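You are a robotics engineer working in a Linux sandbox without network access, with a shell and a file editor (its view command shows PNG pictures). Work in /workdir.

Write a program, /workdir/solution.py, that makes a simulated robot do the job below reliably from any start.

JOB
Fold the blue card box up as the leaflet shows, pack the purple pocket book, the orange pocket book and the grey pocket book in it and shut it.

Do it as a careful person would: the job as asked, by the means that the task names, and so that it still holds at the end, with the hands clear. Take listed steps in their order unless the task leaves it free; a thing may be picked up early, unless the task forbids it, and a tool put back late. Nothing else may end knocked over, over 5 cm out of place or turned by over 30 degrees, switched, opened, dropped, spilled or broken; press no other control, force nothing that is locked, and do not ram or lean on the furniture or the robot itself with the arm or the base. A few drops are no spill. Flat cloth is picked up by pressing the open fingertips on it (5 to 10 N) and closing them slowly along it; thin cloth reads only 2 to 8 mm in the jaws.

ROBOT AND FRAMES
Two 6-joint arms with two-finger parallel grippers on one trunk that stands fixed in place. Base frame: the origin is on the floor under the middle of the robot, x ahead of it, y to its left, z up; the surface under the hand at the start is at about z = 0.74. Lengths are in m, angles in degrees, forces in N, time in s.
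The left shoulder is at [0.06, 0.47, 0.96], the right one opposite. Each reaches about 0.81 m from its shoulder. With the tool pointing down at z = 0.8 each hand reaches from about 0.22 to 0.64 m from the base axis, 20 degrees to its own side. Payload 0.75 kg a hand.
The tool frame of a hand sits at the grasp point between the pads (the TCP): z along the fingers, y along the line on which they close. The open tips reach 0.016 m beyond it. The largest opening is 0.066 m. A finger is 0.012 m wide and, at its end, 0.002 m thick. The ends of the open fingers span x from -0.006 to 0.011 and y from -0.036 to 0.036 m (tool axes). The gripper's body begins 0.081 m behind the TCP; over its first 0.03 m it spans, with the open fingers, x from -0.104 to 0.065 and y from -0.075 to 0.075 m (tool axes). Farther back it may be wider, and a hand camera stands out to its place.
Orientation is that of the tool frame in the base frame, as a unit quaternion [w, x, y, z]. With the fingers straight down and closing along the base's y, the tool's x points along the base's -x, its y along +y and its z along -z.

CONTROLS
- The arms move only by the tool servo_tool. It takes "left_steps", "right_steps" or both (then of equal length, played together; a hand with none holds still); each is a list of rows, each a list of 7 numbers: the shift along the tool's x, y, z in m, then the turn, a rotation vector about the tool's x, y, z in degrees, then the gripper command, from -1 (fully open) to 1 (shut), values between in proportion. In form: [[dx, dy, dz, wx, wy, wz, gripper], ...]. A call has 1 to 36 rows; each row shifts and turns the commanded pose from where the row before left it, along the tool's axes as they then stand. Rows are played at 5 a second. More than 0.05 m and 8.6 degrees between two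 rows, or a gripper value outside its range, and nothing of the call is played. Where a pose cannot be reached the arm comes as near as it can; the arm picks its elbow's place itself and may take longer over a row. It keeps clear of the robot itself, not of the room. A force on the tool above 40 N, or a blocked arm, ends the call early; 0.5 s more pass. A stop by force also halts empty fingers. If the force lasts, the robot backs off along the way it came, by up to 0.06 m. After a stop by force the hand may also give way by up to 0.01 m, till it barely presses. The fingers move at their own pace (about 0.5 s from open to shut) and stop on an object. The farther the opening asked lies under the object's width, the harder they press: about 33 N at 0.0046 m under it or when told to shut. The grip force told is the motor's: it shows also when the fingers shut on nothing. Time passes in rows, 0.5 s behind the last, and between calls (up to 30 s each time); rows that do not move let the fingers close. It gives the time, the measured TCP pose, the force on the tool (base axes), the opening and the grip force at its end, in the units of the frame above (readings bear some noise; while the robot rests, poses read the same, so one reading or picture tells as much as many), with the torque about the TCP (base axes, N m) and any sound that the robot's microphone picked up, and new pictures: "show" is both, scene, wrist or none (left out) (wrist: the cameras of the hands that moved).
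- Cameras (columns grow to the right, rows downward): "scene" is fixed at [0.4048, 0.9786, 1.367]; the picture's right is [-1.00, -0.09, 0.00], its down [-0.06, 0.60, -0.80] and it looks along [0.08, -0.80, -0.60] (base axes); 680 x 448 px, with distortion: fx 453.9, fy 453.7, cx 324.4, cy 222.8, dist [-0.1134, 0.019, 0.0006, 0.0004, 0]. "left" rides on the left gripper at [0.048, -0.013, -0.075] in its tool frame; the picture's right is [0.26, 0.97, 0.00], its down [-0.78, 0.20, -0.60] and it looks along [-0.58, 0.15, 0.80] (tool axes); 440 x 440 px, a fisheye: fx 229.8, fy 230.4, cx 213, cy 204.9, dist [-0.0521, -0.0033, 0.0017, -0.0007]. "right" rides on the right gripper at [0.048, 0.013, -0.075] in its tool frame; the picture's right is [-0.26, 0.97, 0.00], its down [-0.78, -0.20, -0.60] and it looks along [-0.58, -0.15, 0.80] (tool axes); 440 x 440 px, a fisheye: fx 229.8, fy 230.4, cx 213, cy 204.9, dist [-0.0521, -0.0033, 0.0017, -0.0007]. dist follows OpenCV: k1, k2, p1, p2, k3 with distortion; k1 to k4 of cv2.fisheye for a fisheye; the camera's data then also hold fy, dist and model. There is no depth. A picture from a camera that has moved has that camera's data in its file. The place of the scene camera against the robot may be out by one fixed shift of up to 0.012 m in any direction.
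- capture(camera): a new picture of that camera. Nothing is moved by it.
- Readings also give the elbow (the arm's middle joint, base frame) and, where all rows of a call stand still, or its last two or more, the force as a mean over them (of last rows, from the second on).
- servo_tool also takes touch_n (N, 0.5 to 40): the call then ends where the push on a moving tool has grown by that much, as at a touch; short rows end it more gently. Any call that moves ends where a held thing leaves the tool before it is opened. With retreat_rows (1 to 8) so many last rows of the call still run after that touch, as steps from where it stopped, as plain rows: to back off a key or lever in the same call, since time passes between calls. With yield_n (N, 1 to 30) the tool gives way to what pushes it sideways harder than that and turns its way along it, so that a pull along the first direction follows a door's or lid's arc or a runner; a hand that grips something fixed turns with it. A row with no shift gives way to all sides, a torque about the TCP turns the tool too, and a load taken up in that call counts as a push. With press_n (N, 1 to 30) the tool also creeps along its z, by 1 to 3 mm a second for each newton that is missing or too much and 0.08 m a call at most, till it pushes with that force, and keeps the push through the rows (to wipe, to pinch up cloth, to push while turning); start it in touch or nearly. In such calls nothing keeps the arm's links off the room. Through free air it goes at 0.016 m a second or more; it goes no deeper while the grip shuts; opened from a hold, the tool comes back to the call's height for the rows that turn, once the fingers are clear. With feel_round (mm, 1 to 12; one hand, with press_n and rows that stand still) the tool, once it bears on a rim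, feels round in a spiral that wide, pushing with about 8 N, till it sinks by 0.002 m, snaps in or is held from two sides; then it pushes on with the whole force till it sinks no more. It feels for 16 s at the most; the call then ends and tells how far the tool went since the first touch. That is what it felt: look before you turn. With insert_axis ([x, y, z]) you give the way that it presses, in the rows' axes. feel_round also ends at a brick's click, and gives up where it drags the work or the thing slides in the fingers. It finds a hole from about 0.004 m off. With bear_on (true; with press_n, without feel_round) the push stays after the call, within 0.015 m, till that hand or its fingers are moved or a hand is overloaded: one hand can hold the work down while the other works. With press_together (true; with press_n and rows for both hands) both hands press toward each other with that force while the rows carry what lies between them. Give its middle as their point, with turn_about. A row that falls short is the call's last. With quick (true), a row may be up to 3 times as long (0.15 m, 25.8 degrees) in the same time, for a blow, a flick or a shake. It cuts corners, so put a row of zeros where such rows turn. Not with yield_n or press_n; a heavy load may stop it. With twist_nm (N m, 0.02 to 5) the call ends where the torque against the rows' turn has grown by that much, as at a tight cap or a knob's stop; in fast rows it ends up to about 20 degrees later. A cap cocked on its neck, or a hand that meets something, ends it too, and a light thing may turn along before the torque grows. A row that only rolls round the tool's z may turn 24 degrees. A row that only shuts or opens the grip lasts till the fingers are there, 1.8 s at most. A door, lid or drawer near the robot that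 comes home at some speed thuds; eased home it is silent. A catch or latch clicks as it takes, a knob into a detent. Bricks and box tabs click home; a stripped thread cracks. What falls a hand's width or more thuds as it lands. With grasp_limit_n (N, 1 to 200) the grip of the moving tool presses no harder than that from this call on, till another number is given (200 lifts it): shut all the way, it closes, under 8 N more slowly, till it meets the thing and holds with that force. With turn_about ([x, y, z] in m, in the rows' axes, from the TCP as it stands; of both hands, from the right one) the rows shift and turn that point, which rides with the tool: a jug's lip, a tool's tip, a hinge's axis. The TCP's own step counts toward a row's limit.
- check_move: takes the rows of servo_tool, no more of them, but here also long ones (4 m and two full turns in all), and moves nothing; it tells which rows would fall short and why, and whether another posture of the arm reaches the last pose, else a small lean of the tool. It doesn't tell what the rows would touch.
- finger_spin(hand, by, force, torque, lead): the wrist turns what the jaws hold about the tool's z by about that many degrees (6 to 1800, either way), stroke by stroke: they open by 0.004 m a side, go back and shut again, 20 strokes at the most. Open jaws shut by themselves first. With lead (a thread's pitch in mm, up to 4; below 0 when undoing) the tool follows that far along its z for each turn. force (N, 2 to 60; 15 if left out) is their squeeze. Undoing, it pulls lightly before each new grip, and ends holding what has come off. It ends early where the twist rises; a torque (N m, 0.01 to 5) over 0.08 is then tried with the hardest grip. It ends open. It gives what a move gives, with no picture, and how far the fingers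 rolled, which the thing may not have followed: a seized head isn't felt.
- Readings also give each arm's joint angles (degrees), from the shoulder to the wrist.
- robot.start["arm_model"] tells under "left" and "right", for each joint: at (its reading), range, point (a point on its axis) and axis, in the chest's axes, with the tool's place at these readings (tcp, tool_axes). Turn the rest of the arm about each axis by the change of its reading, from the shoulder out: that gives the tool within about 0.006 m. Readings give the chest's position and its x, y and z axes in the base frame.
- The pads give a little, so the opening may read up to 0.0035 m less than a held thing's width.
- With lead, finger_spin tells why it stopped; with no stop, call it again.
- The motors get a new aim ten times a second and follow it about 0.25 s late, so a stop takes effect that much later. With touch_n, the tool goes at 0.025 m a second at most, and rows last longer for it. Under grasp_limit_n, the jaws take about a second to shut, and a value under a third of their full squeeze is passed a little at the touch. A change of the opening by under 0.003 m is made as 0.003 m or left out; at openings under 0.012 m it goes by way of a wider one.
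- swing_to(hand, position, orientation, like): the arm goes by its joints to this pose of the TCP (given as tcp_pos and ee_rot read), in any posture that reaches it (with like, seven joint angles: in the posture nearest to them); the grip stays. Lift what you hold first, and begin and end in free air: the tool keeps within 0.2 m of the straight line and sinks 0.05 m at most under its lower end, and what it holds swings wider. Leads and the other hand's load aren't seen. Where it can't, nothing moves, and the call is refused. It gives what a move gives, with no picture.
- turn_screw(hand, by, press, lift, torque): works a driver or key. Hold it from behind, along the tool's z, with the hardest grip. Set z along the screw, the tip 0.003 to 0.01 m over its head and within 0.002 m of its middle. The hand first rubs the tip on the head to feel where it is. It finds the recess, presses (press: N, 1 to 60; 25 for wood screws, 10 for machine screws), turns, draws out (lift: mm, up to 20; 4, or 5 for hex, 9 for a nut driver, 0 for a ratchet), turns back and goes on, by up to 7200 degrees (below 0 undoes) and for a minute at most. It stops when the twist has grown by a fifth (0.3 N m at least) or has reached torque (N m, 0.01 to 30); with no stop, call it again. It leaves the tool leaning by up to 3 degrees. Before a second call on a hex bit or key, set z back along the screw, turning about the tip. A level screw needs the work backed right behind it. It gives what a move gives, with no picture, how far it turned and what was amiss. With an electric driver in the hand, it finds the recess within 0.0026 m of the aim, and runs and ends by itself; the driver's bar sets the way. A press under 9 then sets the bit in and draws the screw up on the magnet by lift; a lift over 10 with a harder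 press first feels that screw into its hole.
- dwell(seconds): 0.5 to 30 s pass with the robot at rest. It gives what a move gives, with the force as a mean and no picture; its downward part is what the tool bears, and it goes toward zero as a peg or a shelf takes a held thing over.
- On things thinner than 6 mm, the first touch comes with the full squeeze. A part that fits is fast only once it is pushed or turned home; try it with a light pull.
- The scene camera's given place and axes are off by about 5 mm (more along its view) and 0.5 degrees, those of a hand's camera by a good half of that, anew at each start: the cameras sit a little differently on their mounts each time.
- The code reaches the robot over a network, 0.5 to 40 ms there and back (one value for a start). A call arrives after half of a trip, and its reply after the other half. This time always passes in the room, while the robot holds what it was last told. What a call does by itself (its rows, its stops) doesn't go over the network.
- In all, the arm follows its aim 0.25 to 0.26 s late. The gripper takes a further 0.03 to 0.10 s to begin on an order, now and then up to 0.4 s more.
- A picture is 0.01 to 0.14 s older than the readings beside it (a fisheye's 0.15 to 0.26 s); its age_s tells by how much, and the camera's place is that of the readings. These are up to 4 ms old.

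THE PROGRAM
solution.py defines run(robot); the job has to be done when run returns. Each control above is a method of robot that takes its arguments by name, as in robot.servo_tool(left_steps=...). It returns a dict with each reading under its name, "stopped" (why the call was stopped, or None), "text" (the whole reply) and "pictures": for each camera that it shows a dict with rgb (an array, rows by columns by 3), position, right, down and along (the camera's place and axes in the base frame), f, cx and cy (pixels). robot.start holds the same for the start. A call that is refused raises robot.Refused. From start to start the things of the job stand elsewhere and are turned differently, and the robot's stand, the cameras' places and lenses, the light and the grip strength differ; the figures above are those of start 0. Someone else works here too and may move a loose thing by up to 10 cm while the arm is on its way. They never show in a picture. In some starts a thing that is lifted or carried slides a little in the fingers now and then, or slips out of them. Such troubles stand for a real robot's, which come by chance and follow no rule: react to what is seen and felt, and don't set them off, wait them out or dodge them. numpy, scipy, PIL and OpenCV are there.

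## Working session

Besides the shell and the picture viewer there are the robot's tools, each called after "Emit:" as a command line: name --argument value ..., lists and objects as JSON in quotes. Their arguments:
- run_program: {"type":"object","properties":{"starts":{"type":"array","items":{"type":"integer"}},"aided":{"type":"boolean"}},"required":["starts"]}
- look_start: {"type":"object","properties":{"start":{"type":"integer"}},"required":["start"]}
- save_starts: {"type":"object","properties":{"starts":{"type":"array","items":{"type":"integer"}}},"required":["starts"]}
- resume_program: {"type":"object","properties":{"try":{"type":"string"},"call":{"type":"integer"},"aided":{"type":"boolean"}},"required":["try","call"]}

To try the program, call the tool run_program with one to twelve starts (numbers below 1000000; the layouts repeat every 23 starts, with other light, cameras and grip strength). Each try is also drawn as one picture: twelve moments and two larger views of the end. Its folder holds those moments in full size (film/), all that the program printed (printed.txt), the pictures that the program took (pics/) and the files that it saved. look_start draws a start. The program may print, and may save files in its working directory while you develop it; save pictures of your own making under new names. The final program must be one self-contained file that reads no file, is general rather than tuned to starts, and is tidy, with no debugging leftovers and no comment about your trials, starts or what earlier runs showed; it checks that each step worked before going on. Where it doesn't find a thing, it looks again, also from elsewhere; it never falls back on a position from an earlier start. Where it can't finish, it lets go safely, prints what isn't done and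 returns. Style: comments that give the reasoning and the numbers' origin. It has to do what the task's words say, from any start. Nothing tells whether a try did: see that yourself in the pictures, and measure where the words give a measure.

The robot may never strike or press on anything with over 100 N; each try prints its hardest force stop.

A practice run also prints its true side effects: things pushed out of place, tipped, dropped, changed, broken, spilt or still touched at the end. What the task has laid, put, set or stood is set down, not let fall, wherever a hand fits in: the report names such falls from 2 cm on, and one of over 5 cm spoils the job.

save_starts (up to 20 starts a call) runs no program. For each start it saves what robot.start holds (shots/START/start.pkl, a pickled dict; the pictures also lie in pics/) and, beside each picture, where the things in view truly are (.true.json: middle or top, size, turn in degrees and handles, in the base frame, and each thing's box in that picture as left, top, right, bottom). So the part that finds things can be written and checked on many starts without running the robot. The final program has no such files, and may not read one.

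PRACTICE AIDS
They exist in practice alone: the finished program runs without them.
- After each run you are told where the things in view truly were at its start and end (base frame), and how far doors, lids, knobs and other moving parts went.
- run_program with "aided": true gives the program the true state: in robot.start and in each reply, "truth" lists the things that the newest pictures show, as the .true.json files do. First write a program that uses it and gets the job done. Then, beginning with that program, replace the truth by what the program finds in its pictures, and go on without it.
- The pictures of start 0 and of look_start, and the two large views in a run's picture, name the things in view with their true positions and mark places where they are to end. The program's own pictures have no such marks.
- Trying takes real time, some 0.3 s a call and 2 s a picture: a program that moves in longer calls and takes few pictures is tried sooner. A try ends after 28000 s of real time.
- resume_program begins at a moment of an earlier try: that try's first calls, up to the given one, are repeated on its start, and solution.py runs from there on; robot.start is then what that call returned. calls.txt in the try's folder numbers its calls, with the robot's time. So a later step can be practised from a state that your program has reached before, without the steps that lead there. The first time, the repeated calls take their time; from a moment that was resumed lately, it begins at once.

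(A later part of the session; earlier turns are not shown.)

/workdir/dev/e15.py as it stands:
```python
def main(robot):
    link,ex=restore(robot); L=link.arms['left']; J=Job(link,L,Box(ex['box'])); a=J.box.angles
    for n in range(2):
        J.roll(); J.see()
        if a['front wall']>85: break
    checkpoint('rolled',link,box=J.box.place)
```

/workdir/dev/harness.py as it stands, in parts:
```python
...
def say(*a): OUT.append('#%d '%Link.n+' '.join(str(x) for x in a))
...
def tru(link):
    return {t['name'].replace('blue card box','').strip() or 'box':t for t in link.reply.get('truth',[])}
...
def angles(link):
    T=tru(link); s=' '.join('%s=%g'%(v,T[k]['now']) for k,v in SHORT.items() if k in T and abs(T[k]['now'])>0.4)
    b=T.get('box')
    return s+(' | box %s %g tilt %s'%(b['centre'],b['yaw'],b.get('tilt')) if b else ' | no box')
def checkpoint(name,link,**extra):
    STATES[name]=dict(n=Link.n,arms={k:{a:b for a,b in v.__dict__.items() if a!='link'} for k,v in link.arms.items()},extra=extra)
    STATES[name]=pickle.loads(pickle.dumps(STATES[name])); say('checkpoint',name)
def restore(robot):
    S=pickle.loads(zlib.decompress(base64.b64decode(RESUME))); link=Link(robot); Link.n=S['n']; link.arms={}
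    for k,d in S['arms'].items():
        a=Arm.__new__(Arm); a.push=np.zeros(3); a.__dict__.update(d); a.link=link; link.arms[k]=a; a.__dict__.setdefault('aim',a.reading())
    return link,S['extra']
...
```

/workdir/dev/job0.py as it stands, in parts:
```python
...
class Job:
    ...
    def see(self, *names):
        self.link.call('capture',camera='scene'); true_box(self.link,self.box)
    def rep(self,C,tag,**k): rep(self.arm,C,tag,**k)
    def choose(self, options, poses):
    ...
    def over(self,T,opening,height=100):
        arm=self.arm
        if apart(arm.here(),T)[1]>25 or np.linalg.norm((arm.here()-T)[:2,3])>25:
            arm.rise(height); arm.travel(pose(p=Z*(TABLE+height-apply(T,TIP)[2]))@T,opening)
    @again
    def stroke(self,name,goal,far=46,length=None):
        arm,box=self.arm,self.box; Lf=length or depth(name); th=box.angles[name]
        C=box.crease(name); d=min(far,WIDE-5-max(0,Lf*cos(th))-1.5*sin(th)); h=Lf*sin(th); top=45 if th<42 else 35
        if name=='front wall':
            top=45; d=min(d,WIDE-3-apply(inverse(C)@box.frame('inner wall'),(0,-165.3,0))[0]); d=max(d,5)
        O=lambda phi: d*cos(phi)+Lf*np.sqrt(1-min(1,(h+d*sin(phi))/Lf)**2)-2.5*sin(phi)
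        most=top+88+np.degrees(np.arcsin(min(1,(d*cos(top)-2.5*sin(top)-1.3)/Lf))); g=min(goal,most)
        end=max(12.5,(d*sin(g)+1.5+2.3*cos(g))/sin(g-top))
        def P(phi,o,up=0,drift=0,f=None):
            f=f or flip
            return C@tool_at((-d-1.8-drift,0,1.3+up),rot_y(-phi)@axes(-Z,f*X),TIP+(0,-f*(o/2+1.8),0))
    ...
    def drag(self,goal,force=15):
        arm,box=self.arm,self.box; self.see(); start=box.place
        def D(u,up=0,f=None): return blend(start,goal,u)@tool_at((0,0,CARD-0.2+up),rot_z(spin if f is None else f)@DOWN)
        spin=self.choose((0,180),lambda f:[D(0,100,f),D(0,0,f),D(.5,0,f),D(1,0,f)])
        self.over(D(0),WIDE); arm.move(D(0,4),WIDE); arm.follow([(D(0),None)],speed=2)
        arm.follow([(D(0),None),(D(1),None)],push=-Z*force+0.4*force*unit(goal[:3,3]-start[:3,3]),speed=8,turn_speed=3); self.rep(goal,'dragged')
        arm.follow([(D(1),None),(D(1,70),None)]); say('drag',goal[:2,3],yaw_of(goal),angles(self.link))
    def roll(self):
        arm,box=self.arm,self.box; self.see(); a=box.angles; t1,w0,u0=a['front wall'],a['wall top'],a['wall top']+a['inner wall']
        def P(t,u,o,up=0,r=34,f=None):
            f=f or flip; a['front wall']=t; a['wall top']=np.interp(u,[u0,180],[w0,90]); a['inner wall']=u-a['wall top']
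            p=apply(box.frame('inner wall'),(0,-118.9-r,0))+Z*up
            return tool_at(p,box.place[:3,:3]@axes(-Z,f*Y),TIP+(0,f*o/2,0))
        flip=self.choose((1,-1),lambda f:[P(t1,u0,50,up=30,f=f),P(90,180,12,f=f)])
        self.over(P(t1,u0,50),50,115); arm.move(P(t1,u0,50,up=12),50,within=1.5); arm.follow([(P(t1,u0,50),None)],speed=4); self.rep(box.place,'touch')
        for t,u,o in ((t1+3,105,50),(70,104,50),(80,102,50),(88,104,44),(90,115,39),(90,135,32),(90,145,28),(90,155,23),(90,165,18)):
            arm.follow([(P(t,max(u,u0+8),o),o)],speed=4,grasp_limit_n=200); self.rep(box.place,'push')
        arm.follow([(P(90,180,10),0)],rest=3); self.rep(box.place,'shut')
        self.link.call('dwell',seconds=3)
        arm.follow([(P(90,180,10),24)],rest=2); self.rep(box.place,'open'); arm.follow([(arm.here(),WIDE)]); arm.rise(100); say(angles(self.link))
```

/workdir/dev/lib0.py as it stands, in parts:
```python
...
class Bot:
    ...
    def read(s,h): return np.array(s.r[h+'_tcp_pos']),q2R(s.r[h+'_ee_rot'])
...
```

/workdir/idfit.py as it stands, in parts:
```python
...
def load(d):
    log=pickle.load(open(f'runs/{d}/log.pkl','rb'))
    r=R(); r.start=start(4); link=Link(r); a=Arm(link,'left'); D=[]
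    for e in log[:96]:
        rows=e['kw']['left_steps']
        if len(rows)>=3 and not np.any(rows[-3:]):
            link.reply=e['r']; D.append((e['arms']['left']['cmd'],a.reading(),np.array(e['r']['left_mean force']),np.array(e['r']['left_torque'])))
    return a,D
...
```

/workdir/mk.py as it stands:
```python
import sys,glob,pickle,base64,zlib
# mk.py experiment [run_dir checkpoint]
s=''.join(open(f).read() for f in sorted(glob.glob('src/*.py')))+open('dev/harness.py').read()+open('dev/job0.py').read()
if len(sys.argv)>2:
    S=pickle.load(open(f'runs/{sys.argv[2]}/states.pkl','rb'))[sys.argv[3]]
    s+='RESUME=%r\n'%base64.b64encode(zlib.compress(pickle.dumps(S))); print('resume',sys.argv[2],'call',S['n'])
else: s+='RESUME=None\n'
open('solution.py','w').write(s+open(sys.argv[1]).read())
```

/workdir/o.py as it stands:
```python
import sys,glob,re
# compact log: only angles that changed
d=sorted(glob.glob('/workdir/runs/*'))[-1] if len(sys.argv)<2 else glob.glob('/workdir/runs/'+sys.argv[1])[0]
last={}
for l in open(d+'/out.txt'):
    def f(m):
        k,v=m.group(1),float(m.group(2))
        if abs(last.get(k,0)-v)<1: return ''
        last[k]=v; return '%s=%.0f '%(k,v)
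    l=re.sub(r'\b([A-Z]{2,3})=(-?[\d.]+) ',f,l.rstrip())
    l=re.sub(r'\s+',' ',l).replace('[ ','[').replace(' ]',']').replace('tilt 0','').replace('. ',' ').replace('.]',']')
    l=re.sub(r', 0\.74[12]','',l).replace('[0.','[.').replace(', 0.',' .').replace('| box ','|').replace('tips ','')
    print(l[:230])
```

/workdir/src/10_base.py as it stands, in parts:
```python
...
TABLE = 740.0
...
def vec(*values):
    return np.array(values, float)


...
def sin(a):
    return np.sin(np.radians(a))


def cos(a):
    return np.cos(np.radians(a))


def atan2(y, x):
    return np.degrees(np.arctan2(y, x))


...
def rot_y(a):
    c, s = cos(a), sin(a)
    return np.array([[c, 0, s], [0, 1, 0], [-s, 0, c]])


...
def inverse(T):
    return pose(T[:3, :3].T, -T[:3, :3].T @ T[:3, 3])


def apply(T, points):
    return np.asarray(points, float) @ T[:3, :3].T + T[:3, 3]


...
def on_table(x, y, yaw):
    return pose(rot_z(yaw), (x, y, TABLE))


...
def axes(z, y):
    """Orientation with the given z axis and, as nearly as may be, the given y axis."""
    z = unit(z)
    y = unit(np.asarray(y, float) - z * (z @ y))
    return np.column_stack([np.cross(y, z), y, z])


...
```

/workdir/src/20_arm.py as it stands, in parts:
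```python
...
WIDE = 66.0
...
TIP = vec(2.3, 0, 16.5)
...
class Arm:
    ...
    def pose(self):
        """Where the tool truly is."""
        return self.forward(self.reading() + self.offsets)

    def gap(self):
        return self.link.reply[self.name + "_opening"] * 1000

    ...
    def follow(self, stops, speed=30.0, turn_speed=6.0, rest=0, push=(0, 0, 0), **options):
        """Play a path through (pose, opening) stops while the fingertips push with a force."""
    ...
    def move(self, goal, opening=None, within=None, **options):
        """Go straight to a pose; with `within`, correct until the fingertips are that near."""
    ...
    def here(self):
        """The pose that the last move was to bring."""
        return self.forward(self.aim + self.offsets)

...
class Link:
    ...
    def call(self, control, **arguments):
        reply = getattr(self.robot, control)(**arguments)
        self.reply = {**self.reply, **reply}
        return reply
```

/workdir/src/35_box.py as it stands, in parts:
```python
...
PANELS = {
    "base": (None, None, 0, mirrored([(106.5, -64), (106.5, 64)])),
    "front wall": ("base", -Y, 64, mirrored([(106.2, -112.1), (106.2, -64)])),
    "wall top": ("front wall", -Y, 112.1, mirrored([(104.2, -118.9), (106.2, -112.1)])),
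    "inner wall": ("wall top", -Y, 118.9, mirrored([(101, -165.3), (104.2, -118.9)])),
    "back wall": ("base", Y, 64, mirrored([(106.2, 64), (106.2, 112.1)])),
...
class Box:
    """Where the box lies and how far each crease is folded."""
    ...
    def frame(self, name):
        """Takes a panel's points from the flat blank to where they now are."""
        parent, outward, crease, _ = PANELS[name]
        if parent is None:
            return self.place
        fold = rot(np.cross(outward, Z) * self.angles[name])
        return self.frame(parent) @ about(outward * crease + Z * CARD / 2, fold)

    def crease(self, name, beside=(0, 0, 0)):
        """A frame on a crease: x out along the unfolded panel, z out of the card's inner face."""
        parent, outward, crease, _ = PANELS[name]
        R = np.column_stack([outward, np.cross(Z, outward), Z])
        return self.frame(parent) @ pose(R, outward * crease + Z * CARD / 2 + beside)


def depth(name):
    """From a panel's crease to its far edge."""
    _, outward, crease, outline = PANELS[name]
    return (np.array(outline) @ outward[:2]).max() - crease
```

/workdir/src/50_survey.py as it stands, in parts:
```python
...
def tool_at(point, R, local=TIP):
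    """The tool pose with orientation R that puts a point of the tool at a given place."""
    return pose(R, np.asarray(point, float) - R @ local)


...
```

Emit:
resume_program --try "037_start4" --call 340 --aided true

```text
start 4: the program ran to its end; ended at 620 s after 38 calls; force stops 0; side effects: none; picture: runs/039_start4/film.png
truly, at the start (base frame, m): blue card box middle [0.367, 0.157, 0.741], turned -74.0 degrees; purple pocket book middle [0.413, -0.101, 0.748], turned 72.0 degrees; blue card box inside top [0.369, 0.157, 0.743], turned -74.0 degrees; orange pocket book middle [0.335, -0.221, 0.748], turned 152.0 degrees; grey pocket book middle [0.337, -0.456, 0.748], turned 105.0 degrees; blue card box right front ear middle [0.318, 0.006, 0.741], turned to -0.0 degrees (shut 90.0, open 0.0); blue card box right side middle [0.404, 0.031, 0.741], turned to 0.0 degrees (shut 90.0, open 0.0); blue card box front wall middle [0.283, 0.132, 0.741], turned to -0.0 degrees (shut 90.0, open 0.0); blue card box wall top middle [0.256, 0.124, 0.741], turned to -0.0 degrees (shut 90.0, open 0.0); blue card box inner wall middle [0.231, 0.117, 0.741], turned to -0.0 degrees (shut 90.0, open 0.0); blue card box right back ear middle [0.488, 0.056, 0.741], turned to 0.0 degrees (shut 90.0, open 0.0); blue card box back wall middle [0.452, 0.182, 0.741], turned to -0.0 degrees (shut 90.0, open 0.0); blue card box left front ear middle [0.244, 0.257, 0.741], turned to -0.0 degrees (shut 90.0, open 0.0); blue card box left side middle [0.33, 0.282, 0.741], turned to 0.0 degrees (shut 90.0, open 0.0); letter i block middle [0.245, -0.217, 0.752], turned -88.0 degrees; blue card box right lid wing middle [0.568, 0.091, 0.741], turned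 to 0.0 degrees (shut 90.0, open 0.0)
truly, at the end (base frame, m): blue card box middle [0.433, 0.212, 0.742], turned -77.0 degrees; purple pocket book middle [0.413, -0.101, 0.748], turned 72.0 degrees; blue card box inside top [0.435, 0.212, 0.743], turned -77.0 degrees; orange pocket book middle [0.335, -0.221, 0.748], turned 152.0 degrees; grey pocket book middle [0.337, -0.456, 0.748], turned 105.0 degrees; blue card box inner wall middle [0.375, 0.198, 0.793], turned to 79.5 degrees (shut 90.0, open 0.0); blue card box wall top middle [0.352, 0.193, 0.789], turned to 32.0 degrees (shut 90.0, open 0.0); blue card box front wall middle [0.361, 0.195, 0.763], turned to 65.4 degrees (shut 90.0, open 0.0); blue card box right front ear middle [0.392, 0.122, 0.766], turned to 89.1 degrees (shut 90.0, open 0.0); blue card box right side middle [0.458, 0.108, 0.766], turned to 89.3 degrees (shut 90.0, open 0.0); blue card box left side middle [0.408, 0.316, 0.766], turned to 89.1 degrees (shut 90.0, open 0.0); blue card box right back ear middle [0.514, 0.149, 0.766], turned to 81.8 degrees (shut 90.0, open 0.0); blue card box left back ear middle [0.478, 0.305, 0.766], turned to 80.1 degrees (shut 90.0, open 0.0); blue card box back wall middle [0.519, 0.233, 0.742], turned to -0.1 degrees (shut 90.0, open 0.0); blue card box lid middle [0.6, 0.252, 0.742], turned to 0.0 degrees (shut 90.0, open 0.0); blue card box right lid wing middle [0.63, 0.136, 0.742], turned to 1.1 degrees (shut 90.0, open 0.0)
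truly, parts that move: blue card box right front ear turns from 90 (shut) to 0 (open) degrees: -0 at the start, -0 to 90 on the way, 89.1 at the end; blue card box right side turns from 90 (shut) to 0 (open) degrees: 0 at the start, 0 to 89.4 on the way, 89.3 at the end; blue card box front wall turns from 90 (shut) to 0 (open) degrees: -0 at the start, -0 to 90.6 on the way, 65.4 at the end; blue card box wall top turns from 90 (shut) to 0 (open) degrees: -0 at the start, -0 to 58.1 on the way, 32 at the end; blue card box inner wall turns from 90 (shut) to 0 (open) degrees: -0 at the start, -0 to 122.6 on the way, 79.5 at the end; blue card box right back ear turns from 90 (shut) to 0 (open) degrees: 0 at the start, 0 to 82 on the way, 81.8 at the end; blue card box back wall turns from 90 (shut) to 0 (open) degrees: -0 at the start, -0.6 to -0 on the way, -0.1 at the end; blue card box left front ear turns from 90 (shut) to 0 (open) degrees: -0 at the start, -0 to -0 on the way, -0 at the end
```

```bash
cd /workdir && python3 o.py | grep -v -E "grip|turned"
```

```text
#345 touch [.3 -100.2 56.6] [.4 -49.7 56.6] open 50.5 0.0 F [2 1 2] LS=89 RS=89 RFE=89 LBE=80 RBE=82 FW=65 WT=30 IW=80 RW=1 |[.439 .214] -77 
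#346 push [.9 -95.4 51.5] [.9 -44.9 51.4] open 50.5 0.1 F [-5 -3 2] FW=69 WT=31 IW=85 |[.44 .213] -77 
#347 push [1 -94.1 50.7] [.9 -43.6 50.6] open 50.5 0.1 F [-5 -4 2] FW=71 |[.44 .213] -77 
#348 push [1.1 -86.7 47.6] [1.2 -36.2 47.6] open 50.5 0.0 F [-5 -4 2] FW=76 |[.44 .213] -77 
#349 push [2.1 -74.9 42.3] [1.9 -30.4 42.4] open 44.5 0.4 F [-5 -3 4] FW=78 WT=32 IW=88 |[.439 .213] -77 
#350 push [.8 -67.8 41.8] [.9 -29.1 41.7] open 38.7 0.4 F [-4 -4 1] FW=82 IW=89 |[.443 .214] -77 
#351 push [.2 -64.7 31.3] [.3 -32.9 31.2] open 31.8 0.4 F [1 -0 4] FW=86 WT=38 IW=103 |[.445 .215] -77 
#352 push [.1 -62.9 27.5] [0 -35 27.7] open 27.9 0.9 F [2 2 5] FW=87 IW=107 |[.444 .214] -77 
#353 push [.3 -61.6 23.1] [.1 -38.5 23.2] open 23.1 0.3 F [1 3 4] FW=88 WT=41 IW=114 |[.444 .214] -77 
#354 push [.5 -61.2 20.2] [.4 -45 20.3] open 16.2 1.5 F [1 2 5] FW=90 WT=44 IW=122 |[.443 .214] -77 
#355 shut [.7 -59.5 18.4] [.6 -51.6 18.5] open 7.9 30.7 F [2 3 11] WT=57 |[.444 .215 .743] -77 tilt 1
#357 open [.6 -67.4 18.2] [.4 -43.3 18.5] open 24.1 1.1 F [-0 0 2] FW=88 WT=44 IW=112 |[.437 .213] -77 
#359 FW=65 WT=32 IW=80 |[.437 .213] -77 
#363 touch [.2 -98.9 55.1] [-0.1 -49 54.9] open 49.9 0.0 F [0 2 4] |[.437 .213] -77 
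#364 push [.8 -95.3 50.4] [1 -45.5 50.3] open 49.8 0.0 F [-4 -3 2] FW=68 WT=33 IW=85 |[.438 .213] -77 
#365 push [1 -93.7 49.7] [1.2 -43.9 49.7] open 49.8 0.1 F [-4 -3 3] FW=70 |[.438 .213] -77 
#366 push [1.3 -85.5 45.7] [1.6 -35.7 45.7] open 49.8 0.0 F [-3 -3 2] FW=76 IW=86 |[.438 .213] -77 
#367 push [2.7 -73.6 42] [2.7 -29.7 42.1] open 43.9 0.9 F [-5 -4 2] FW=77 WT=34 IW=88 |[.439 .212] -77 
#368 push [2.5 -68.9 40.6] [2.7 -29.8 40.6] open 39.1 0.1 F [-4 -4 3] FW=81 IW=89 |[.441 .213] -77 
#369 push [.9 -65 31.7] [1 -32.9 31.8] open 32.1 0.7 F [0 -0 4] FW=85 WT=39 IW=101 |[.443 .213] -77 
#370 push [-0.1 -65.7 25.4] [-0 -37.6 25.4] open 28.1 0.0 F [-3 -0 3] FW=88 WT=41 IW=110 |[.441 .214] -77 
#371 push [.4 -63.5 22.6] [.3 -40.3 22.8] open 23.2 0.2 F [2 1 4] WT=42 IW=112 |[.44 .213] -77 
#372 push [.2 -64 18.8] [0 -44.9 18.9] open 19.1 1.1 F [-1 -2 4] FW=89 WT=44 IW=118 |[.438 .213] -77 
#373 shut [.7 -61.5 17.1] [.6 -53.6 17.1] open 7.9 30.1 F [-0 1 8] FW=91 WT=57 IW=122 |[.44 .214 .743] -76 tilt 1
#375 open [.5 -69.5 16.9] [.4 -45.4 17.1] open 24.1 0.9 F [0 0 0] FW=88 WT=44 IW=113 |[.433 .212] -77 
#377 FW=65 WT=32 IW=80 |[.433 .212] -77 
#378 checkpoint rolled
```

```bash
cd /workdir && python3 - <<'E'
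s=open('dev/job0.py').read()
s=s.replace("""        arm.follow([(P(90,180,10),0)],rest=3); self.rep(box.place,'shut')
""","""        arm.follow([(P(90,180,10,r=22),0)],rest=5,grasp_limit_n=12); self.rep(box.place,'shut')
        for r,F in ((24,10),(27,18),(31,22),(35,22),(40,22)):
            arm.follow([(P(90,180,10,r=r),0)],speed=2,push=-Z*F); self.rep(box.place,'slide')
""")
open('dev/job0.py','w').write(s)
E
sed -i 's/range(2)/range(1)/' dev/e15.py
python3 mk.py dev/e15.py 037_start4 rolled
```

```text
resume 037_start4 call 340
```

Emit:
resume_program --try "037_start4" --call 340 --aided true

```text
start 4: the program ran to its end; ended at 605 s after 25 calls; force stops 0; side effects: none; picture: runs/040_start4/film.png
truly, at the start (base frame, m): blue card box middle [0.367, 0.157, 0.741], turned -74.0 degrees; purple pocket book middle [0.413, -0.101, 0.748], turned 72.0 degrees; blue card box inside top [0.369, 0.157, 0.743], turned -74.0 degrees; orange pocket book middle [0.335, -0.221, 0.748], turned 152.0 degrees; grey pocket book middle [0.337, -0.456, 0.748], turned 105.0 degrees; blue card box right front ear middle [0.318, 0.006, 0.741], turned to -0.0 degrees (shut 90.0, open 0.0); blue card box right side middle [0.404, 0.031, 0.741], turned to 0.0 degrees (shut 90.0, open 0.0); blue card box front wall middle [0.283, 0.132, 0.741], turned to -0.0 degrees (shut 90.0, open 0.0); blue card box wall top middle [0.256, 0.124, 0.741], turned to -0.0 degrees (shut 90.0, open 0.0); blue card box inner wall middle [0.231, 0.117, 0.741], turned to -0.0 degrees (shut 90.0, open 0.0); blue card box right back ear middle [0.488, 0.056, 0.741], turned to 0.0 degrees (shut 90.0, open 0.0); blue card box back wall middle [0.452, 0.182, 0.741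], turned to -0.0 degrees (shut 90.0, open 0.0); blue card box left front ear middle [0.244, 0.257, 0.741], turned to -0.0 degrees (shut 90.0, open 0.0); blue card box left side middle [0.33, 0.282, 0.741], turned to 0.0 degrees (shut 90.0, open 0.0); letter i block middle [0.245, -0.217, 0.752], turned -88.0 degrees; blue card box right lid wing middle [0.568, 0.091, 0.741], turned to 0.0 degrees (shut 90.0, open 0.0)
truly, at the end (base frame, m): blue card box middle [0.429, 0.214, 0.742], turned -76.0 degrees; purple pocket book middle [0.413, -0.101, 0.748], turned 72.0 degrees; blue card box inside top [0.431, 0.214, 0.743], turned -76.0 degrees; orange pocket book middle [0.335, -0.221, 0.748], turned 152.0 degrees; grey pocket book middle [0.337, -0.456, 0.748], turned 105.0 degrees; blue card box inner wall middle [0.372, 0.2, 0.793], turned to 79.3 degrees (shut 90.0, open 0.0); blue card box wall top middle [0.348, 0.194, 0.789], turned to 33.4 degrees (shut 90.0, open 0.0); blue card box front wall middle [0.357, 0.196, 0.763], turned to 65.4 degrees (shut 90.0, open 0.0); blue card box right front ear middle [0.388, 0.124, 0.766], turned to 88.9 degrees (shut 90.0, open 0.0); blue card box right side middle [0.455, 0.11, 0.766], turned to 89.1 degrees (shut 90.0, open 0.0); blue card box left side middle [0.404, 0.318, 0.766], turned to 89.1 degrees (shut 90.0, open 0.0); blue card box right back ear middle [0.511, 0.151, 0.766], turned to 81.9 degrees (shut 90.0, open 0.0); blue card box left back ear middle [0.474, 0.307, 0.766], turned to 80.2 degrees (shut 90.0, open 0.0); blue card box back wall middle [0.515, 0.235, 0.742], turned to -0.0 degrees (shut 90.0, open 0.0); blue card box lid middle [0.596, 0.254, 0.742], turned to 0.0 degrees (shut 90.0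, open 0.0); blue card box right lid wing middle [0.627, 0.138, 0.742], turned to 1.1 degrees (shut 90.0, open 0.0)
truly, parts that move: blue card box right front ear turns from 90 (shut) to 0 (open) degrees: -0 at the start, -0 to 90 on the way, 88.9 at the end; blue card box right side turns from 90 (shut) to 0 (open) degrees: 0 at the start, 0 to 89.3 on the way, 89.1 at the end; blue card box front wall turns from 90 (shut) to 0 (open) degrees: -0 at the start, -0 to 90.6 on the way, 65.4 at the end; blue card box wall top turns from 90 (shut) to 0 (open) degrees: -0 at the start, -0 to 60.4 on the way, 33.4 at the end; blue card box inner wall turns from 90 (shut) to 0 (open) degrees: -0 at the start, -0 to 124.6 on the way, 79.3 at the end; blue card box right back ear turns from 90 (shut) to 0 (open) degrees: 0 at the start, 0 to 82 on the way, 81.9 at the end; blue card box back wall turns from 90 (shut) to 0 (open) degrees: -0 at the start, -0.1 to -0 on the way, -0 at the end; blue card box left front ear turns from 90 (shut) to 0 (open) degrees: -0 at the start, -0 to -0 on the way, -0 at the end
```

```bash
cd /workdir && python3 o.py | tail -n 12
```

```text
#352 push [.1 -62.9 27.5] [0 -35 27.7] open 27.9 0.9 F [2 2 5] FW=87 IW=107 |[.444 .214] -77 
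#353 push [.3 -61.6 23.1] [.1 -38.5 23.2] open 23.1 0.3 F [1 3 4] FW=88 WT=41 IW=114 |[.444 .214] -77 
#354 push [.5 -61.2 20.2] [.4 -45 20.3] open 16.2 1.5 F [1 2 5] FW=90 WT=44 IW=122 |[.443 .214] -77 
#355 shut [-0.3 -67.4 28.9] [-0.4 -55.2 28.8] open 12.2 10.2 F [4 3 -4] WT=47 IW=125 |[.435 .214 .749] -77 tilt 2
#356 slide [-3.6 -69.3 19.9] [-3.7 -58.2 19.8] open 11.1 10.7 F [-1 -0 4] WT=50 IW=124 |[.434 .216] -77 
#357 slide [-3.7 -69.2 18.4] [-3.7 -60.5 18.3] open 8.7 11.9 F [1 1 13] WT=57 IW=122 |[.434 .216] -77 
#358 slide [-3.3 -69.4 15.3] [-3.3 -60.6 15.2] open 8.9 12.3 F [1 0 21] WT=59 IW=120 |[.434 .216] -77 
#359 slide [-3 -69.5 11.1] [-3 -60.5 11.1] open 9.0 12.6 F [-0 0 20] |[.434 .216] -77 
#360 slide [-3 -69.5 6.3] [-3 -60.3 6.2] open 9.2 12.2 F [0 -1 21] |[.434 .216] -77 
#362 open [-3.2 -76.6 13.9] [-3.3 -52.2 13.7] open 24.4 2.6 F [1 1 -3] FW=89 WT=45 IW=113 |[.427 .214 .749] -77 tilt 2
#364 FW=65 WT=33 IW=79 |[.429 .214] -76 
#365 checkpoint rolled
```

```bash
cd /workdir && python3 - <<'E'
s=open('dev/job0.py').read()
a=s.index("    @again\n    def stroke"); b=s.index("    @again\n    def ear")
s=s[:a]+'''    @again
    def stroke(self,name,goal,far=46,edge=None,kink=False):
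        arm,box=self.arm,self.box; C=box.crease(name)
        ex,_,h=apply(inverse(C),edge() if edge else apply(box.frame(name),PANELS[name][1]*(PANELS[name][2]+depth(name))+Z*1.5))
        Lf=np.hypot(ex,h); th=atan2(h,ex)
        d=max(min(far,5),min(far,WIDE-5-max(0,ex)-1.5*sin(th))); top=45 if th<42 else 35
        reached=lambda phi: phi+np.degrees(np.arcsin(min(1,(h+d*sin(phi))/Lf)))
        while reached(top)>goal and top>10: top-=1
        O=lambda phi: d*cos(phi)+Lf*cos(reached(phi)-phi)-2.5*sin(phi)
        most=top+88+np.degrees(np.arcsin(min(1,(d*cos(top)-2.5*sin(top)-1.3)/Lf))); g=min(goal,most)
        end=max(12.5,(d*sin(g)+1.5+2.3*cos(g))/sin(g-top) if g>top+90 else d*cos(top)+Lf*cos(g-top)-2.5*sin(top))
        grip=max(O(top)-7,end,30,d*cos(top)+12)
        if kink: top,grip,end=20,12.5,12.5; O=lambda phi: d+8.3-7*phi/top
        def P(phi,o,up=0,drift=0,f=None):
            f=f or flip
            return C@tool_at((-d-1.8-drift,0,1.3+up),rot_y(-phi)@axes(-Z,f*X),TIP+(0,-f*(o/2+1.8),0))
        flip=self.choose((1,-1),lambda f:[P(0,WIDE,100,0,f)]+[P(a,WIDE,0,0,f) for a in np.linspace(0,top,5)]+[P(top,20,0,0,f)])
        p0=-2.4 if h<6 or kink else 0; F=vec(0,0,-22)
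        self.over(P(p0,WIDE),WIDE)
        if apply(arm.here(),TIP)[2]>TABLE+70: arm.follow([(P(p0,WIDE,65),WIDE)])
        arm.move(P(p0,WIDE,4),WIDE,speed=15,within=1.0)
        arm.follow([(P(p0,WIDE),None)],speed=1.5)
        arm.follow([(P(p0,WIDE),None)],push=F)
        F=F-C[:3,0]*4; dr=0.1*top; o0=max(O(0),grip)
        arm.follow([(P(p0,o),o) for o in np.arange(o0+5,WIDE-3,5)[::-1] if kink]+[(P(p0,o0),grip)],rest=3,push=F,grasp_limit_n=12)
        if kink: self.rep(C,'kink')
        arm.follow([(P(phi,max(O(phi),grip),0,0.1*phi),None) for phi in np.linspace(0,top,31 if h<10 else 16 if th<42 else 8)],push=F)
        free=self.link.reply['left_grasp_force']<4; self.rep(C,'top %d d=%.1f O=%.1f'%(top,d,O(top)))
        if free and h>15 and grip>end+3:
            arm.follow([(P(top,o,0,dr),o) for o in np.arange(end,grip-3,4)[::-1]],push=F,rest=1,grasp_limit_n=25); self.rep(C,'closed g=%.0f end=%.1f'%(g,end))
        if h>15 or not free: self.link.call('dwell',seconds=6 if g==goal and free else 3)
        arm.follow([(P(top,arm.gap()+4,0,dr),None)]+[(P(top,min(WIDE,o+6),0,dr),o) for o in np.arange(WIDE,max(12,arm.gap()+3),-6)[::-1]],push=(0,0,-12))
        arm.follow([(P(phi,WIDE,0,0.1*phi),WIDE) for phi in np.linspace(top,0,8)],push=(0,0,-6),turn_speed=7)
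        arm.follow([(P(0,WIDE,6),WIDE),(P(0,WIDE,70),WIDE)],speed=20)
        say(angles(self.link))
        return g==goal and free and h>15 and end>12.5
    def flap(self,name,goal,**kw):
        for n in range(7):
            self.see()
            if self.box.angles[name]>0.664*(goal-14)-3 or self.stroke(name,goal,**kw): break
        self.see()
'''+s[b:]
a=s.index("        arm.follow([(P(90,180,10,r=22)"); b=s.index("        self.link.call('dwell',seconds=3)\n        arm.follow([(P(90,180,10),24)]")
s=s[:a]+"        arm.follow([(P(90,180,10),0)],rest=3); self.rep(box.place,'shut')\n"+s[b:]
open('dev/job0.py','w').write(s)
E
cat > dev/e15.py <<'E'
def main(robot):
    link,ex=restore(robot); L=link.arms['left']; J=Job(link,L,Box(ex['box'])); a=J.box.angles
    J.flap('inner wall',85,far=1.5)
    checkpoint('inner',link,box=J.box.place)
    J.stroke('wall top',140,edge=lambda:apply(J.box.frame('inner wall'),(0,-165.3,1.5)),kink=True); J.see()
    checkpoint('kink',link,box=J.box.place)
    if a['inner wall']+a['wall top']<80: return
    J.flap('front wall',95,edge=lambda:apply(J.box.frame('front wall'),(0,-116,2.5)),far=20)
    checkpoint('front',link,box=J.box.place)
    if a['front wall']<40: return
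    J.roll()
    checkpoint('rolled',link,box=J.box.place)
E
python3 mk.py dev/e15.py 036_start4 ears
```

```text
resume 036_start4 call 169
```

Emit:
resume_program --try "036_start4" --call 169 --aided true

```text
start 4: the program ran to its end; ended at 449 s after 91 calls; force stops 1, the hardest at 40 N; side effects: none; picture: runs/041_start4/film.png
truly, at the start (base frame, m): blue card box middle [0.367, 0.157, 0.741], turned -74.0 degrees; purple pocket book middle [0.413, -0.101, 0.748], turned 72.0 degrees; blue card box inside top [0.369, 0.157, 0.743], turned -74.0 degrees; orange pocket book middle [0.335, -0.221, 0.748], turned 152.0 degrees; grey pocket book middle [0.337, -0.456, 0.748], turned 105.0 degrees; blue card box right front ear middle [0.318, 0.006, 0.741], turned to -0.0 degrees (shut 90.0, open 0.0); blue card box right side middle [0.404, 0.031, 0.741], turned to 0.0 degrees (shut 90.0, open 0.0); blue card box front wall middle [0.283, 0.132, 0.741], turned to -0.0 degrees (shut 90.0, open 0.0); blue card box wall top middle [0.256, 0.124, 0.741], turned to -0.0 degrees (shut 90.0, open 0.0); blue card box inner wall middle [0.231, 0.117, 0.741], turned to -0.0 degrees (shut 90.0, open 0.0); blue card box right back ear middle [0.488, 0.056, 0.741], turned to 0.0 degrees (shut 90.0, open 0.0); blue card box back wall middle [0.452, 0.182, 0.741], turned to -0.0 degrees (shut 90.0, open 0.0); blue card box left front ear middle [0.244, 0.257, 0.741], turned to -0.0 degrees (shut 90.0, open 0.0); blue card box left side middle [0.33, 0.282, 0.741], turned to 0.0 degrees (shut 90.0, open 0.0); letter i block middle [0.245, -0.217, 0.752], turned -88.0 degrees; blue card box right lid wing middle [0.568, 0.091, 0.741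], turned to 0.0 degrees (shut 90.0, open 0.0)
truly, at the end (base frame, m): blue card box middle [0.443, 0.21, 0.742], turned -77.0 degrees; purple pocket book middle [0.413, -0.101, 0.748], turned 72.0 degrees; blue card box inside top [0.445, 0.211, 0.743], turned -77.0 degrees; orange pocket book middle [0.335, -0.221, 0.748], turned 152.0 degrees; grey pocket book middle [0.337, -0.456, 0.748], turned 105.0 degrees; blue card box inner wall middle [0.32, 0.181, 0.765], turned to 64.7 degrees (shut 90.0, open 0.0); blue card box wall top middle [0.331, 0.183, 0.742], turned to 6.3 degrees (shut 90.0, open 0.0); blue card box front wall middle [0.357, 0.19, 0.741], turned to -0.0 degrees (shut 90.0, open 0.0); blue card box right front ear middle [0.399, 0.119, 0.767], turned to 83.3 degrees (shut 90.0, open 0.0); blue card box left front ear middle [0.362, 0.272, 0.767], turned to 81.6 degrees (shut 90.0, open 0.0); blue card box right side middle [0.468, 0.105, 0.766], turned to 86.2 degrees (shut 90.0, open 0.0); blue card box left side middle [0.418, 0.315, 0.766], turned to 87.8 degrees (shut 90.0, open 0.0); blue card box right back ear middle [0.525, 0.146, 0.767], turned to 82.3 degrees (shut 90.0, open 0.0); blue card box left back ear middle [0.488, 0.304, 0.766], turned to 80.5 degrees (shut 90.0, open 0.0); blue card box back wall middle [0.529, 0.231, 0.742], turned to -0.0 degrees (shut 90.0, open 0.0); blue card box lid middle [0.61, 0.25, 0.741], turned to 0.0 degrees (shut 90.0, open 0.0)
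truly, parts that move: blue card box right front ear turns from 90 (shut) to 0 (open) degrees: -0 at the start, -46.5 to 143.8 on the way, 83.3 at the end; blue card box right side turns from 90 (shut) to 0 (open) degrees: 0 at the start, 0 to 151.4 on the way, 86.2 at the end; blue card box front wall turns from 90 (shut) to 0 (open) degrees: -0 at the start, -1.2 to 2.8 on the way, -0 at the end; blue card box wall top turns from 90 (shut) to 0 (open) degrees: -0 at the start, -2.8 to 17.9 on the way, 6.3 at the end; blue card box inner wall turns from 90 (shut) to 0 (open) degrees: -0 at the start, -0 to 128.3 on the way, 64.7 at the end; blue card box right back ear turns from 90 (shut) to 0 (open) degrees: 0 at the start, -46.5 to 142 on the way, 82.3 at the end; blue card box back wall turns from 90 (shut) to 0 (open) degrees: -0 at the start, -0.7 to 1.3 on the way, -0 at the end; blue card box left front ear turns from 90 (shut) to 0 (open) degrees: -0 at the start, -17.6 to 140.9 on the way, 81.6 at the end
```

```bash
cd /workdir && python3 o.py
```

```text
#176 dragged [3.4 -35.3 2.7] [3.2 30.4 2.7] open 65.7 0.1 F [-5 -7 10] LS=88 RS=86 LFE=82 RFE=84 LBE=81 RBE=82 |[.421 .206] -78 
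#177 drag [426.95 210.08] -79.04545556391125 |[.421 .207] -78 
#190 top 45 d=1.5 O=45.7 [24.6 1 28.4] [-2.3 1 2.1] open 37.6 0.0 F [10 -6 16] |[.423 .206] -79 
#193 |[.422 .207] -79 
#201 top 45 d=1.5 O=45.7 [27.3 1.6 34.1] [-4.1 1.7 2.9] open 44.2 9.5 F [10 -8 22] WT=6 IW=42 |[.425 .206] -78 
#205 WT=-1 IW=20 |[.425 .21] -78 
#212 top 45 d=1.5 O=42.6 [24.6 1.5 31.7] [-4.6 1.8 3.1] open 40.9 9.7 F [10 -9 21] WT=5 IW=62 |[.427 .21] -77 
#216 IW=32 |[.428 .212] -77 
#223 the left arm was stopped in row 16 (left hand): the force on the tool passed its limit at 40 N (the readings are from after the stop); the commanded pose is now the measured one
#238 top 42 d=1.5 O=33.4 [20 -1.2 22.9] [-3.2 -1.4 2.3] open 31.0 0.1 F [10 -9 23] IW=82 |[.44 .21] -77 
#242 IW=43 |[.443 .21] -77 
#243 checkpoint inner
#254 kink [9.1 -1.3 -0] [-19.6 -1.2 1.2] open 28.8 5.5 F [6 -4 22] WT=7 IW=74 RW=1 |[.442 .21] -77 
#255 top 20 d=19.5 O=20.8 [3.3 -1.2 9.9] [-19.6 -1 1.5] open 24.4 8.4 F [8 -8 25] WT=18 IW=100 |[.442 .21] -77 
#259 WT=6 IW=65 |[.443 .21] -77 
#260 checkpoint kink
```

```bash
cd /workdir && python3 o.py 032_start4 | cut -c1-150 | head -24; python3 - <<'E'
import pickle
L=pickle.load(open('/workdir/runs/041_start4/log.pkl','rb'))
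for e in L:
    if e['n'] in (189,190,200,222,223): r=e['r']; print(e['n'],len(e['kw'].get('left_steps',[])),r['left_opening'],r['left_grasp_force'],r['left_contact_force'],r['left_tcp_pos'])
E
```

```text
#169 dragged [1.8 -33.4 2.7] [2.1 32.6 2.7] open 66.0 0.1 F [-6 -5 7] LS=82 RS=82 LFE=87 RFE=88 LBE=85 RBE=77 |[.4 .196] -68 
#170 drag [402.56 197.94] -68.7542877748344 |[.401 .196] -68 
#179 top d=11.2 O=55.2 [24.3 1.9 35.1] [-8.9 2.4 2.5] open 46.6 0.0 F [8 -5 14] WT=13 |[.406 .197] -68 
#182 |[.408 .201] -67 
#191 top d=11.9 O=52.9 [26.1 -1.5 39.7] [-11.3 -1.2 2.5] open 52.8 9.2 F [9 -9 25] WT=51 IW=14 |[.408 .2] -67 
#195 WT=25 |[.409 .2] -67 
#202 top d=15.4 O=46.9 [16.9 -1.7 35.7] [-16 -1.4 2.8] open 46.5 8.7 F [8 -9 24] WT=73 IW=12 |[.409 .2] -67 
#206 WT=44 IW=1 |[.41 .201] -67 
#214 top d=24.8 O=15.8 [-4.4 -0.5 22] [-24.7 -0.5 2] open 28.5 0.0 F [7 -6 24] WT=109 IW=8 |[.408 .201] -68 
#218 WT=61 IW=1 |[.409 .202] -68 
#224 closed d=36.5 top=45.0 end=9.5 [-25 -1 10.4] [-33.3 -1.1 2.1] open 11.7 0.1 F [4 -5 22] RFE=94 WT=152 IW=7 |[.407 .201] -68 
#228 RFE=89 WT=90 IW=2 |[.409 .201] -68 
#228 checkpoint inner
#237 top d=7.0 O=57.0 [28.7 -0.4 36.2] [-5.4 -0 2.5] open 48.0 0.0 F [7 -3 16] FW=30 WT=97 |[.414 .203] -68 
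#240 FW=20 WT=90 |[.416 .206] -67 
#248 top d=11.6 O=50.3 [20.2 -1.3 34.7] [-11.8 -1.2 2.8] open 45.1 8.8 F [8 -7 23] RFE=98 FW=77 WT=84 |[.416 .206] -67 
#252 RFE=89 FW=42 |[.418 .207] -67 
#261 top d=22.7 O=14.3 [-2.4 0.3 22.8] [-23.3 0.3 2.2] open 29.3 0.1 F [10 -7 23] LS=54 RS=54 RFE=156 FW=116 WT=63 IW=-1 |[.417 .207] -67 
#265 LS=66 RS=68 RFE=91 FW=64 WT=74 |[.419 .209] -67 
#267 checkpoint front
#270 touch [-1.2 -123.9 77.7] [-1.1 -58.4 77.5] open 65.5 0.0 F [2 0 2] LFE=91 |[.419 .209] -67 
#271 push [.6 -106.3 71.1] [.8 -40.8 71.1] open 65.5 0.1 F [-4 -3 3] LS=68 RS=69 LFE=99 RFE=98 FW=69 WT=81 |[.421 .21] -67 
#272 push [1.1 -94 57.2] [.5 -28.3 57.3] open 65.7 0.0 F [-6 -0 7] LS=82 RS=83 LFE=116 RFE=113 FW=77 WT=92 IW=1 |[.421 .21] -67 
#273 push [4 -87.8 47.7] [3 -22.5 48.1] open 65.3 0.2 F [-10 -5 19] LS=92 RS=92 LFE=122 RFE=118 FW=82 WT=96 IW=6 |[.422 .208] -67 
189 4 0.046 5.4 [-7.0, 3.5, 19.8] [0.2827, 0.1756, 0.7583]
190 31 0.0376 0.0 [-10.7, 4.1, 16.0] [0.3058, 0.1789, 0.769]
200 4 0.0466 0.0 [-4.4, 2.9, 19.7] [0.2839, 0.1753, 0.7582]
222 4 0.0424 0.0 [-7.0, 3.8, 21.1] [0.294, 0.1774, 0.7589]
223 16 0.0339 0.0 [-0.3, 0.0, 5.3] [0.3186, 0.181, 0.7682]
```

```bash
cd /workdir && cat > dev/e16.py <<'E'
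def main(robot):
    link,ex=restore(robot); arm=link.arms['left']; J=Job(link,arm,Box(ex['box'])); box=J.box; a=box.angles
    J.drag(on_table(432,210,-79),10)
    for p0,press,lim,side in ((-2.4,22,12,4),(-2.4,22,12,4),(-4,22,12,4),(-1.5,22,12,4),(-2.4,10,6,2),(-4,10,6,2),(-2.4,10,3,1),(-4,10,3,1),(-3,6,2,0),(-3,22,25,0)):
        J.see(); C=box.crease('wall top'); d=7.8; Lf=53.2
        def P(phi,o,up=0,drift=0,f=None):
            f=f or flip
            return C@tool_at((-d-1.8-drift,0,1.3+up),rot_y(-phi)@axes(-Z,f*X),TIP+(0,-f*(o/2+1.8),0))
        flip=J.choose((1,-1),lambda f:[P(0,WIDE,100,0,f)]+[P(x,WIDE,0,0,f) for x in np.linspace(0,45,5)])
        J.over(P(p0,WIDE),WIDE); F=-Z*press
        arm.move(P(p0,WIDE,4),WIDE,speed=15,within=1.0); arm.follow([(P(p0,WIDE),None)],speed=1.5); arm.follow([(P(p0,WIDE),None)],push=F)
        F=F-C[:3,0]*side; out=[]
        def note():
            r=link.reply; T=tru(link); o=r['left_opening']*1000; t=apply(inverse(C)@arm.pose(),[TIP+(0,-flip*o/2,0),TIP+(0,flip*o/2,0)])
            out.append('o%.1f f%.0f z%.1f/%.1f w%.0f i%.0f'%(o,r['left_grasp_force'],t[0,2],t[1,2],T['wall top']['now'],T['inner wall']['now']))
        arm.follow([(P(p0,d+Lf),50)],rest=3,push=F,grasp_limit_n=lim); note()
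        link.call('dwell',seconds=1); note()
        for phi in (0,2,5,9):
            arm.follow([(P(phi,d+Lf,0,0.1*phi),None)],push=F,turn_speed=1.5); note()
        say(p0,press,lim,' | '.join(out))
        arm.follow([(P(0,WIDE),WIDE)],push=-6*Z,rest=2); arm.follow([(P(0,WIDE,25),WIDE)])
E
python3 mk.py dev/e16.py 036_start4 ears
```

```text
resume 036_start4 call 169
```

Emit:
resume_program --try "036_start4" --call 169 --aided true

```text
start 4: the program ran to its end; ended at 360 s after 44 calls; force stops 1, the hardest at 45 N; side effects: none; picture: runs/042_start4/film.png
truly, at the start (base frame, m): blue card box middle [0.367, 0.157, 0.741], turned -74.0 degrees; purple pocket book middle [0.413, -0.101, 0.748], turned 72.0 degrees; blue card box inside top [0.369, 0.157, 0.743], turned -74.0 degrees; orange pocket book middle [0.335, -0.221, 0.748], turned 152.0 degrees; grey pocket book middle [0.337, -0.456, 0.748], turned 105.0 degrees; blue card box right front ear middle [0.318, 0.006, 0.741], turned to -0.0 degrees (shut 90.0, open 0.0); blue card box right side middle [0.404, 0.031, 0.741], turned to 0.0 degrees (shut 90.0, open 0.0); blue card box front wall middle [0.283, 0.132, 0.741], turned to -0.0 degrees (shut 90.0, open 0.0); blue card box wall top middle [0.256, 0.124, 0.741], turned to -0.0 degrees (shut 90.0, open 0.0); blue card box inner wall middle [0.231, 0.117, 0.741], turned to -0.0 degrees (shut 90.0, open 0.0); blue card box right back ear middle [0.488, 0.056, 0.741], turned to 0.0 degrees (shut 90.0, open 0.0); blue card box back wall middle [0.452, 0.182, 0.741], turned to -0.0 degrees (shut 90.0, open 0.0); blue card box left front ear middle [0.244, 0.257, 0.741], turned to -0.0 degrees (shut 90.0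, open 0.0); blue card box left side middle [0.33, 0.282, 0.741], turned to 0.0 degrees (shut 90.0, open 0.0); letter i block middle [0.245, -0.217, 0.752], turned -88.0 degrees; blue card box right lid wing middle [0.568, 0.091, 0.741], turned to 0.0 degrees (shut 90.0, open 0.0)
truly, at the end (base frame, m): blue card box middle [0.43, 0.206, 0.742], turned -78.0 degrees; purple pocket book middle [0.413, -0.101, 0.748], turned 72.0 degrees; blue card box inside top [0.431, 0.206, 0.743], turned -78.0 degrees; orange pocket book middle [0.335, -0.221, 0.748], turned 152.0 degrees; grey pocket book middle [0.337, -0.456, 0.748], turned 105.0 degrees; blue card box inner wall middle [0.29, 0.177, 0.742], turned to 0.2 degrees (shut 90.0, open 0.0); blue card box wall top middle [0.317, 0.183, 0.742], turned to 0.4 degrees (shut 90.0, open 0.0); blue card box front wall middle [0.343, 0.188, 0.742], turned to -0.0 degrees (shut 90.0, open 0.0); blue card box right front ear middle [0.383, 0.115, 0.767], turned to 83.5 degrees (shut 90.0, open 0.0); blue card box left front ear middle [0.351, 0.27, 0.767], turned to 81.8 degrees (shut 90.0, open 0.0); blue card box right side middle [0.452, 0.1, 0.766], turned to 86.2 degrees (shut 90.0, open 0.0); blue card box left side middle [0.408, 0.311, 0.766], turned to 87.9 degrees (shut 90.0, open 0.0); blue card box right back ear middle [0.509, 0.139, 0.767], turned to 82.4 degrees (shut 90.0, open 0.0); blue card box left back ear middle [0.477, 0.298, 0.766], turned to 80.7 degrees (shut 90.0, open 0.0); blue card box back wall middle [0.516, 0.224, 0.742], turned to 0.0 degrees (shut 90.0, open 0.0); letter i block middle [0.245, -0.217, 0.752], turned -88.0 degrees
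truly, parts that move: blue card box right front ear turns from 90 (shut) to 0 (open) degrees: -0 at the start, -0 to 83.6 on the way, 83.5 at the end; blue card box right side turns from 90 (shut) to 0 (open) degrees: 0 at the start, 0 to 86.2 on the way, 86.2 at the end; blue card box front wall turns from 90 (shut) to 0 (open) degrees: -0 at the start, -0.1 to 0.8 on the way, -0 at the end; blue card box wall top turns from 90 (shut) to 0 (open) degrees: -0 at the start, -0 to 7.6 on the way, 0.4 at the end; blue card box inner wall turns from 90 (shut) to 0 (open) degrees: -0 at the start, -0 to 7 on the way, 0.2 at the end; blue card box right back ear turns from 90 (shut) to 0 (open) degrees: 0 at the start, 0 to 82.5 on the way, 82.4 at the end; blue card box back wall turns from 90 (shut) to 0 (open) degrees: -0 at the start, -0 to -0 on the way, 0 at the end; blue card box left front ear turns from 90 (shut) to 0 (open) degrees: -0 at the start, -0 to 82.1 on the way, 81.8 at the end
EXC
```

```bash
cd /workdir && python3 o.py
```

```text
#175 dragged [3.5 -36.7 2.7] [4.2 29.3 2.7] open 66.0 0.3 F [-5 -8 12] LS=88 RS=86 LFE=82 RFE=84 LBE=81 RBE=82 |[.427 .206] -79 
#176 drag [432 210] -79.0 |[.427 .207] -79 
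#189 -2.4 22 12 o58.9 f10 z0.6/-2.1 w0 i0 | o58.9 f9 z0.6/-2.1 w0 i0 | o58.9 f10 z0.7/0.6 w2 i2 | o58.8 f10 z0.9/2.4 w3 i3 | o58.7 f10 z0.6/5.7 w5 i5 | o58.3 f10 z1.0/9.8 w7 i7
#205 -2.4 22 12 o59.5 f10 z1.1/-1.6 w0 i0 | o59.5 f10 z1.1/-1.6 w0 i0 | o59.5 f10 z1.0/0.5 w2 i2 | o59.4 f10 z1.4/3.0 w3 i3 | o59.2 f10 z1.2/6.1 w5 i5 | o58.9 f10 z1.3/10.2 w8 i7
#213 Traceback (most recent call last):
 File "solution.py", line 680, in run
 try: main(robot)
 ~~~~^^^^^^^
 File "solution.py", line 847, in main
 arm.follow([(P(p0,d+Lf),50)],rest=3,push=F,grasp_limit_n=lim); note()
 ~~~~~~~~~~^^^^^^^^^^^^^^^^^^^^^^^^^^^^^^^^^^^^^^^^^^^^^^^^^^^
 File "solution.py", line 281, in follow
 raise Stopped("the %s arm was %s" % (self.name, stopped))
<run_path>.Stopped: the left arm was stopped in row 4 (left hand): the force on the tool passed its limit at 45 N (the readings are from after the stop); the commanded pose is now the measured one
```

```bash
cd /workdir && python3 - <<'E'
s=open('dev/e16.py').read()
a=s.index("((-2.4,22,12,4)"); b=s.index(":\n        J.see()")
s=s[:a]+"((-1.5,22,12,4),(-0.5,22,12,4),(-2.4,10,6,2),(-1.5,10,6,2),(-2.4,10,3,1),(-1.5,10,3,1),(-2.4,6,2,0),(-2.4,10,4,0))"+s[b:]
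s=s.replace("for phi in (0,2,5,9):","for phi in (0,4,9)+((14,20,26,32) if lim==4 else ()):")
open('dev/e16.py','w').write(s)
E
python3 mk.py dev/e16.py 036_start4 ears
```

```text
resume 036_start4 call 169
```

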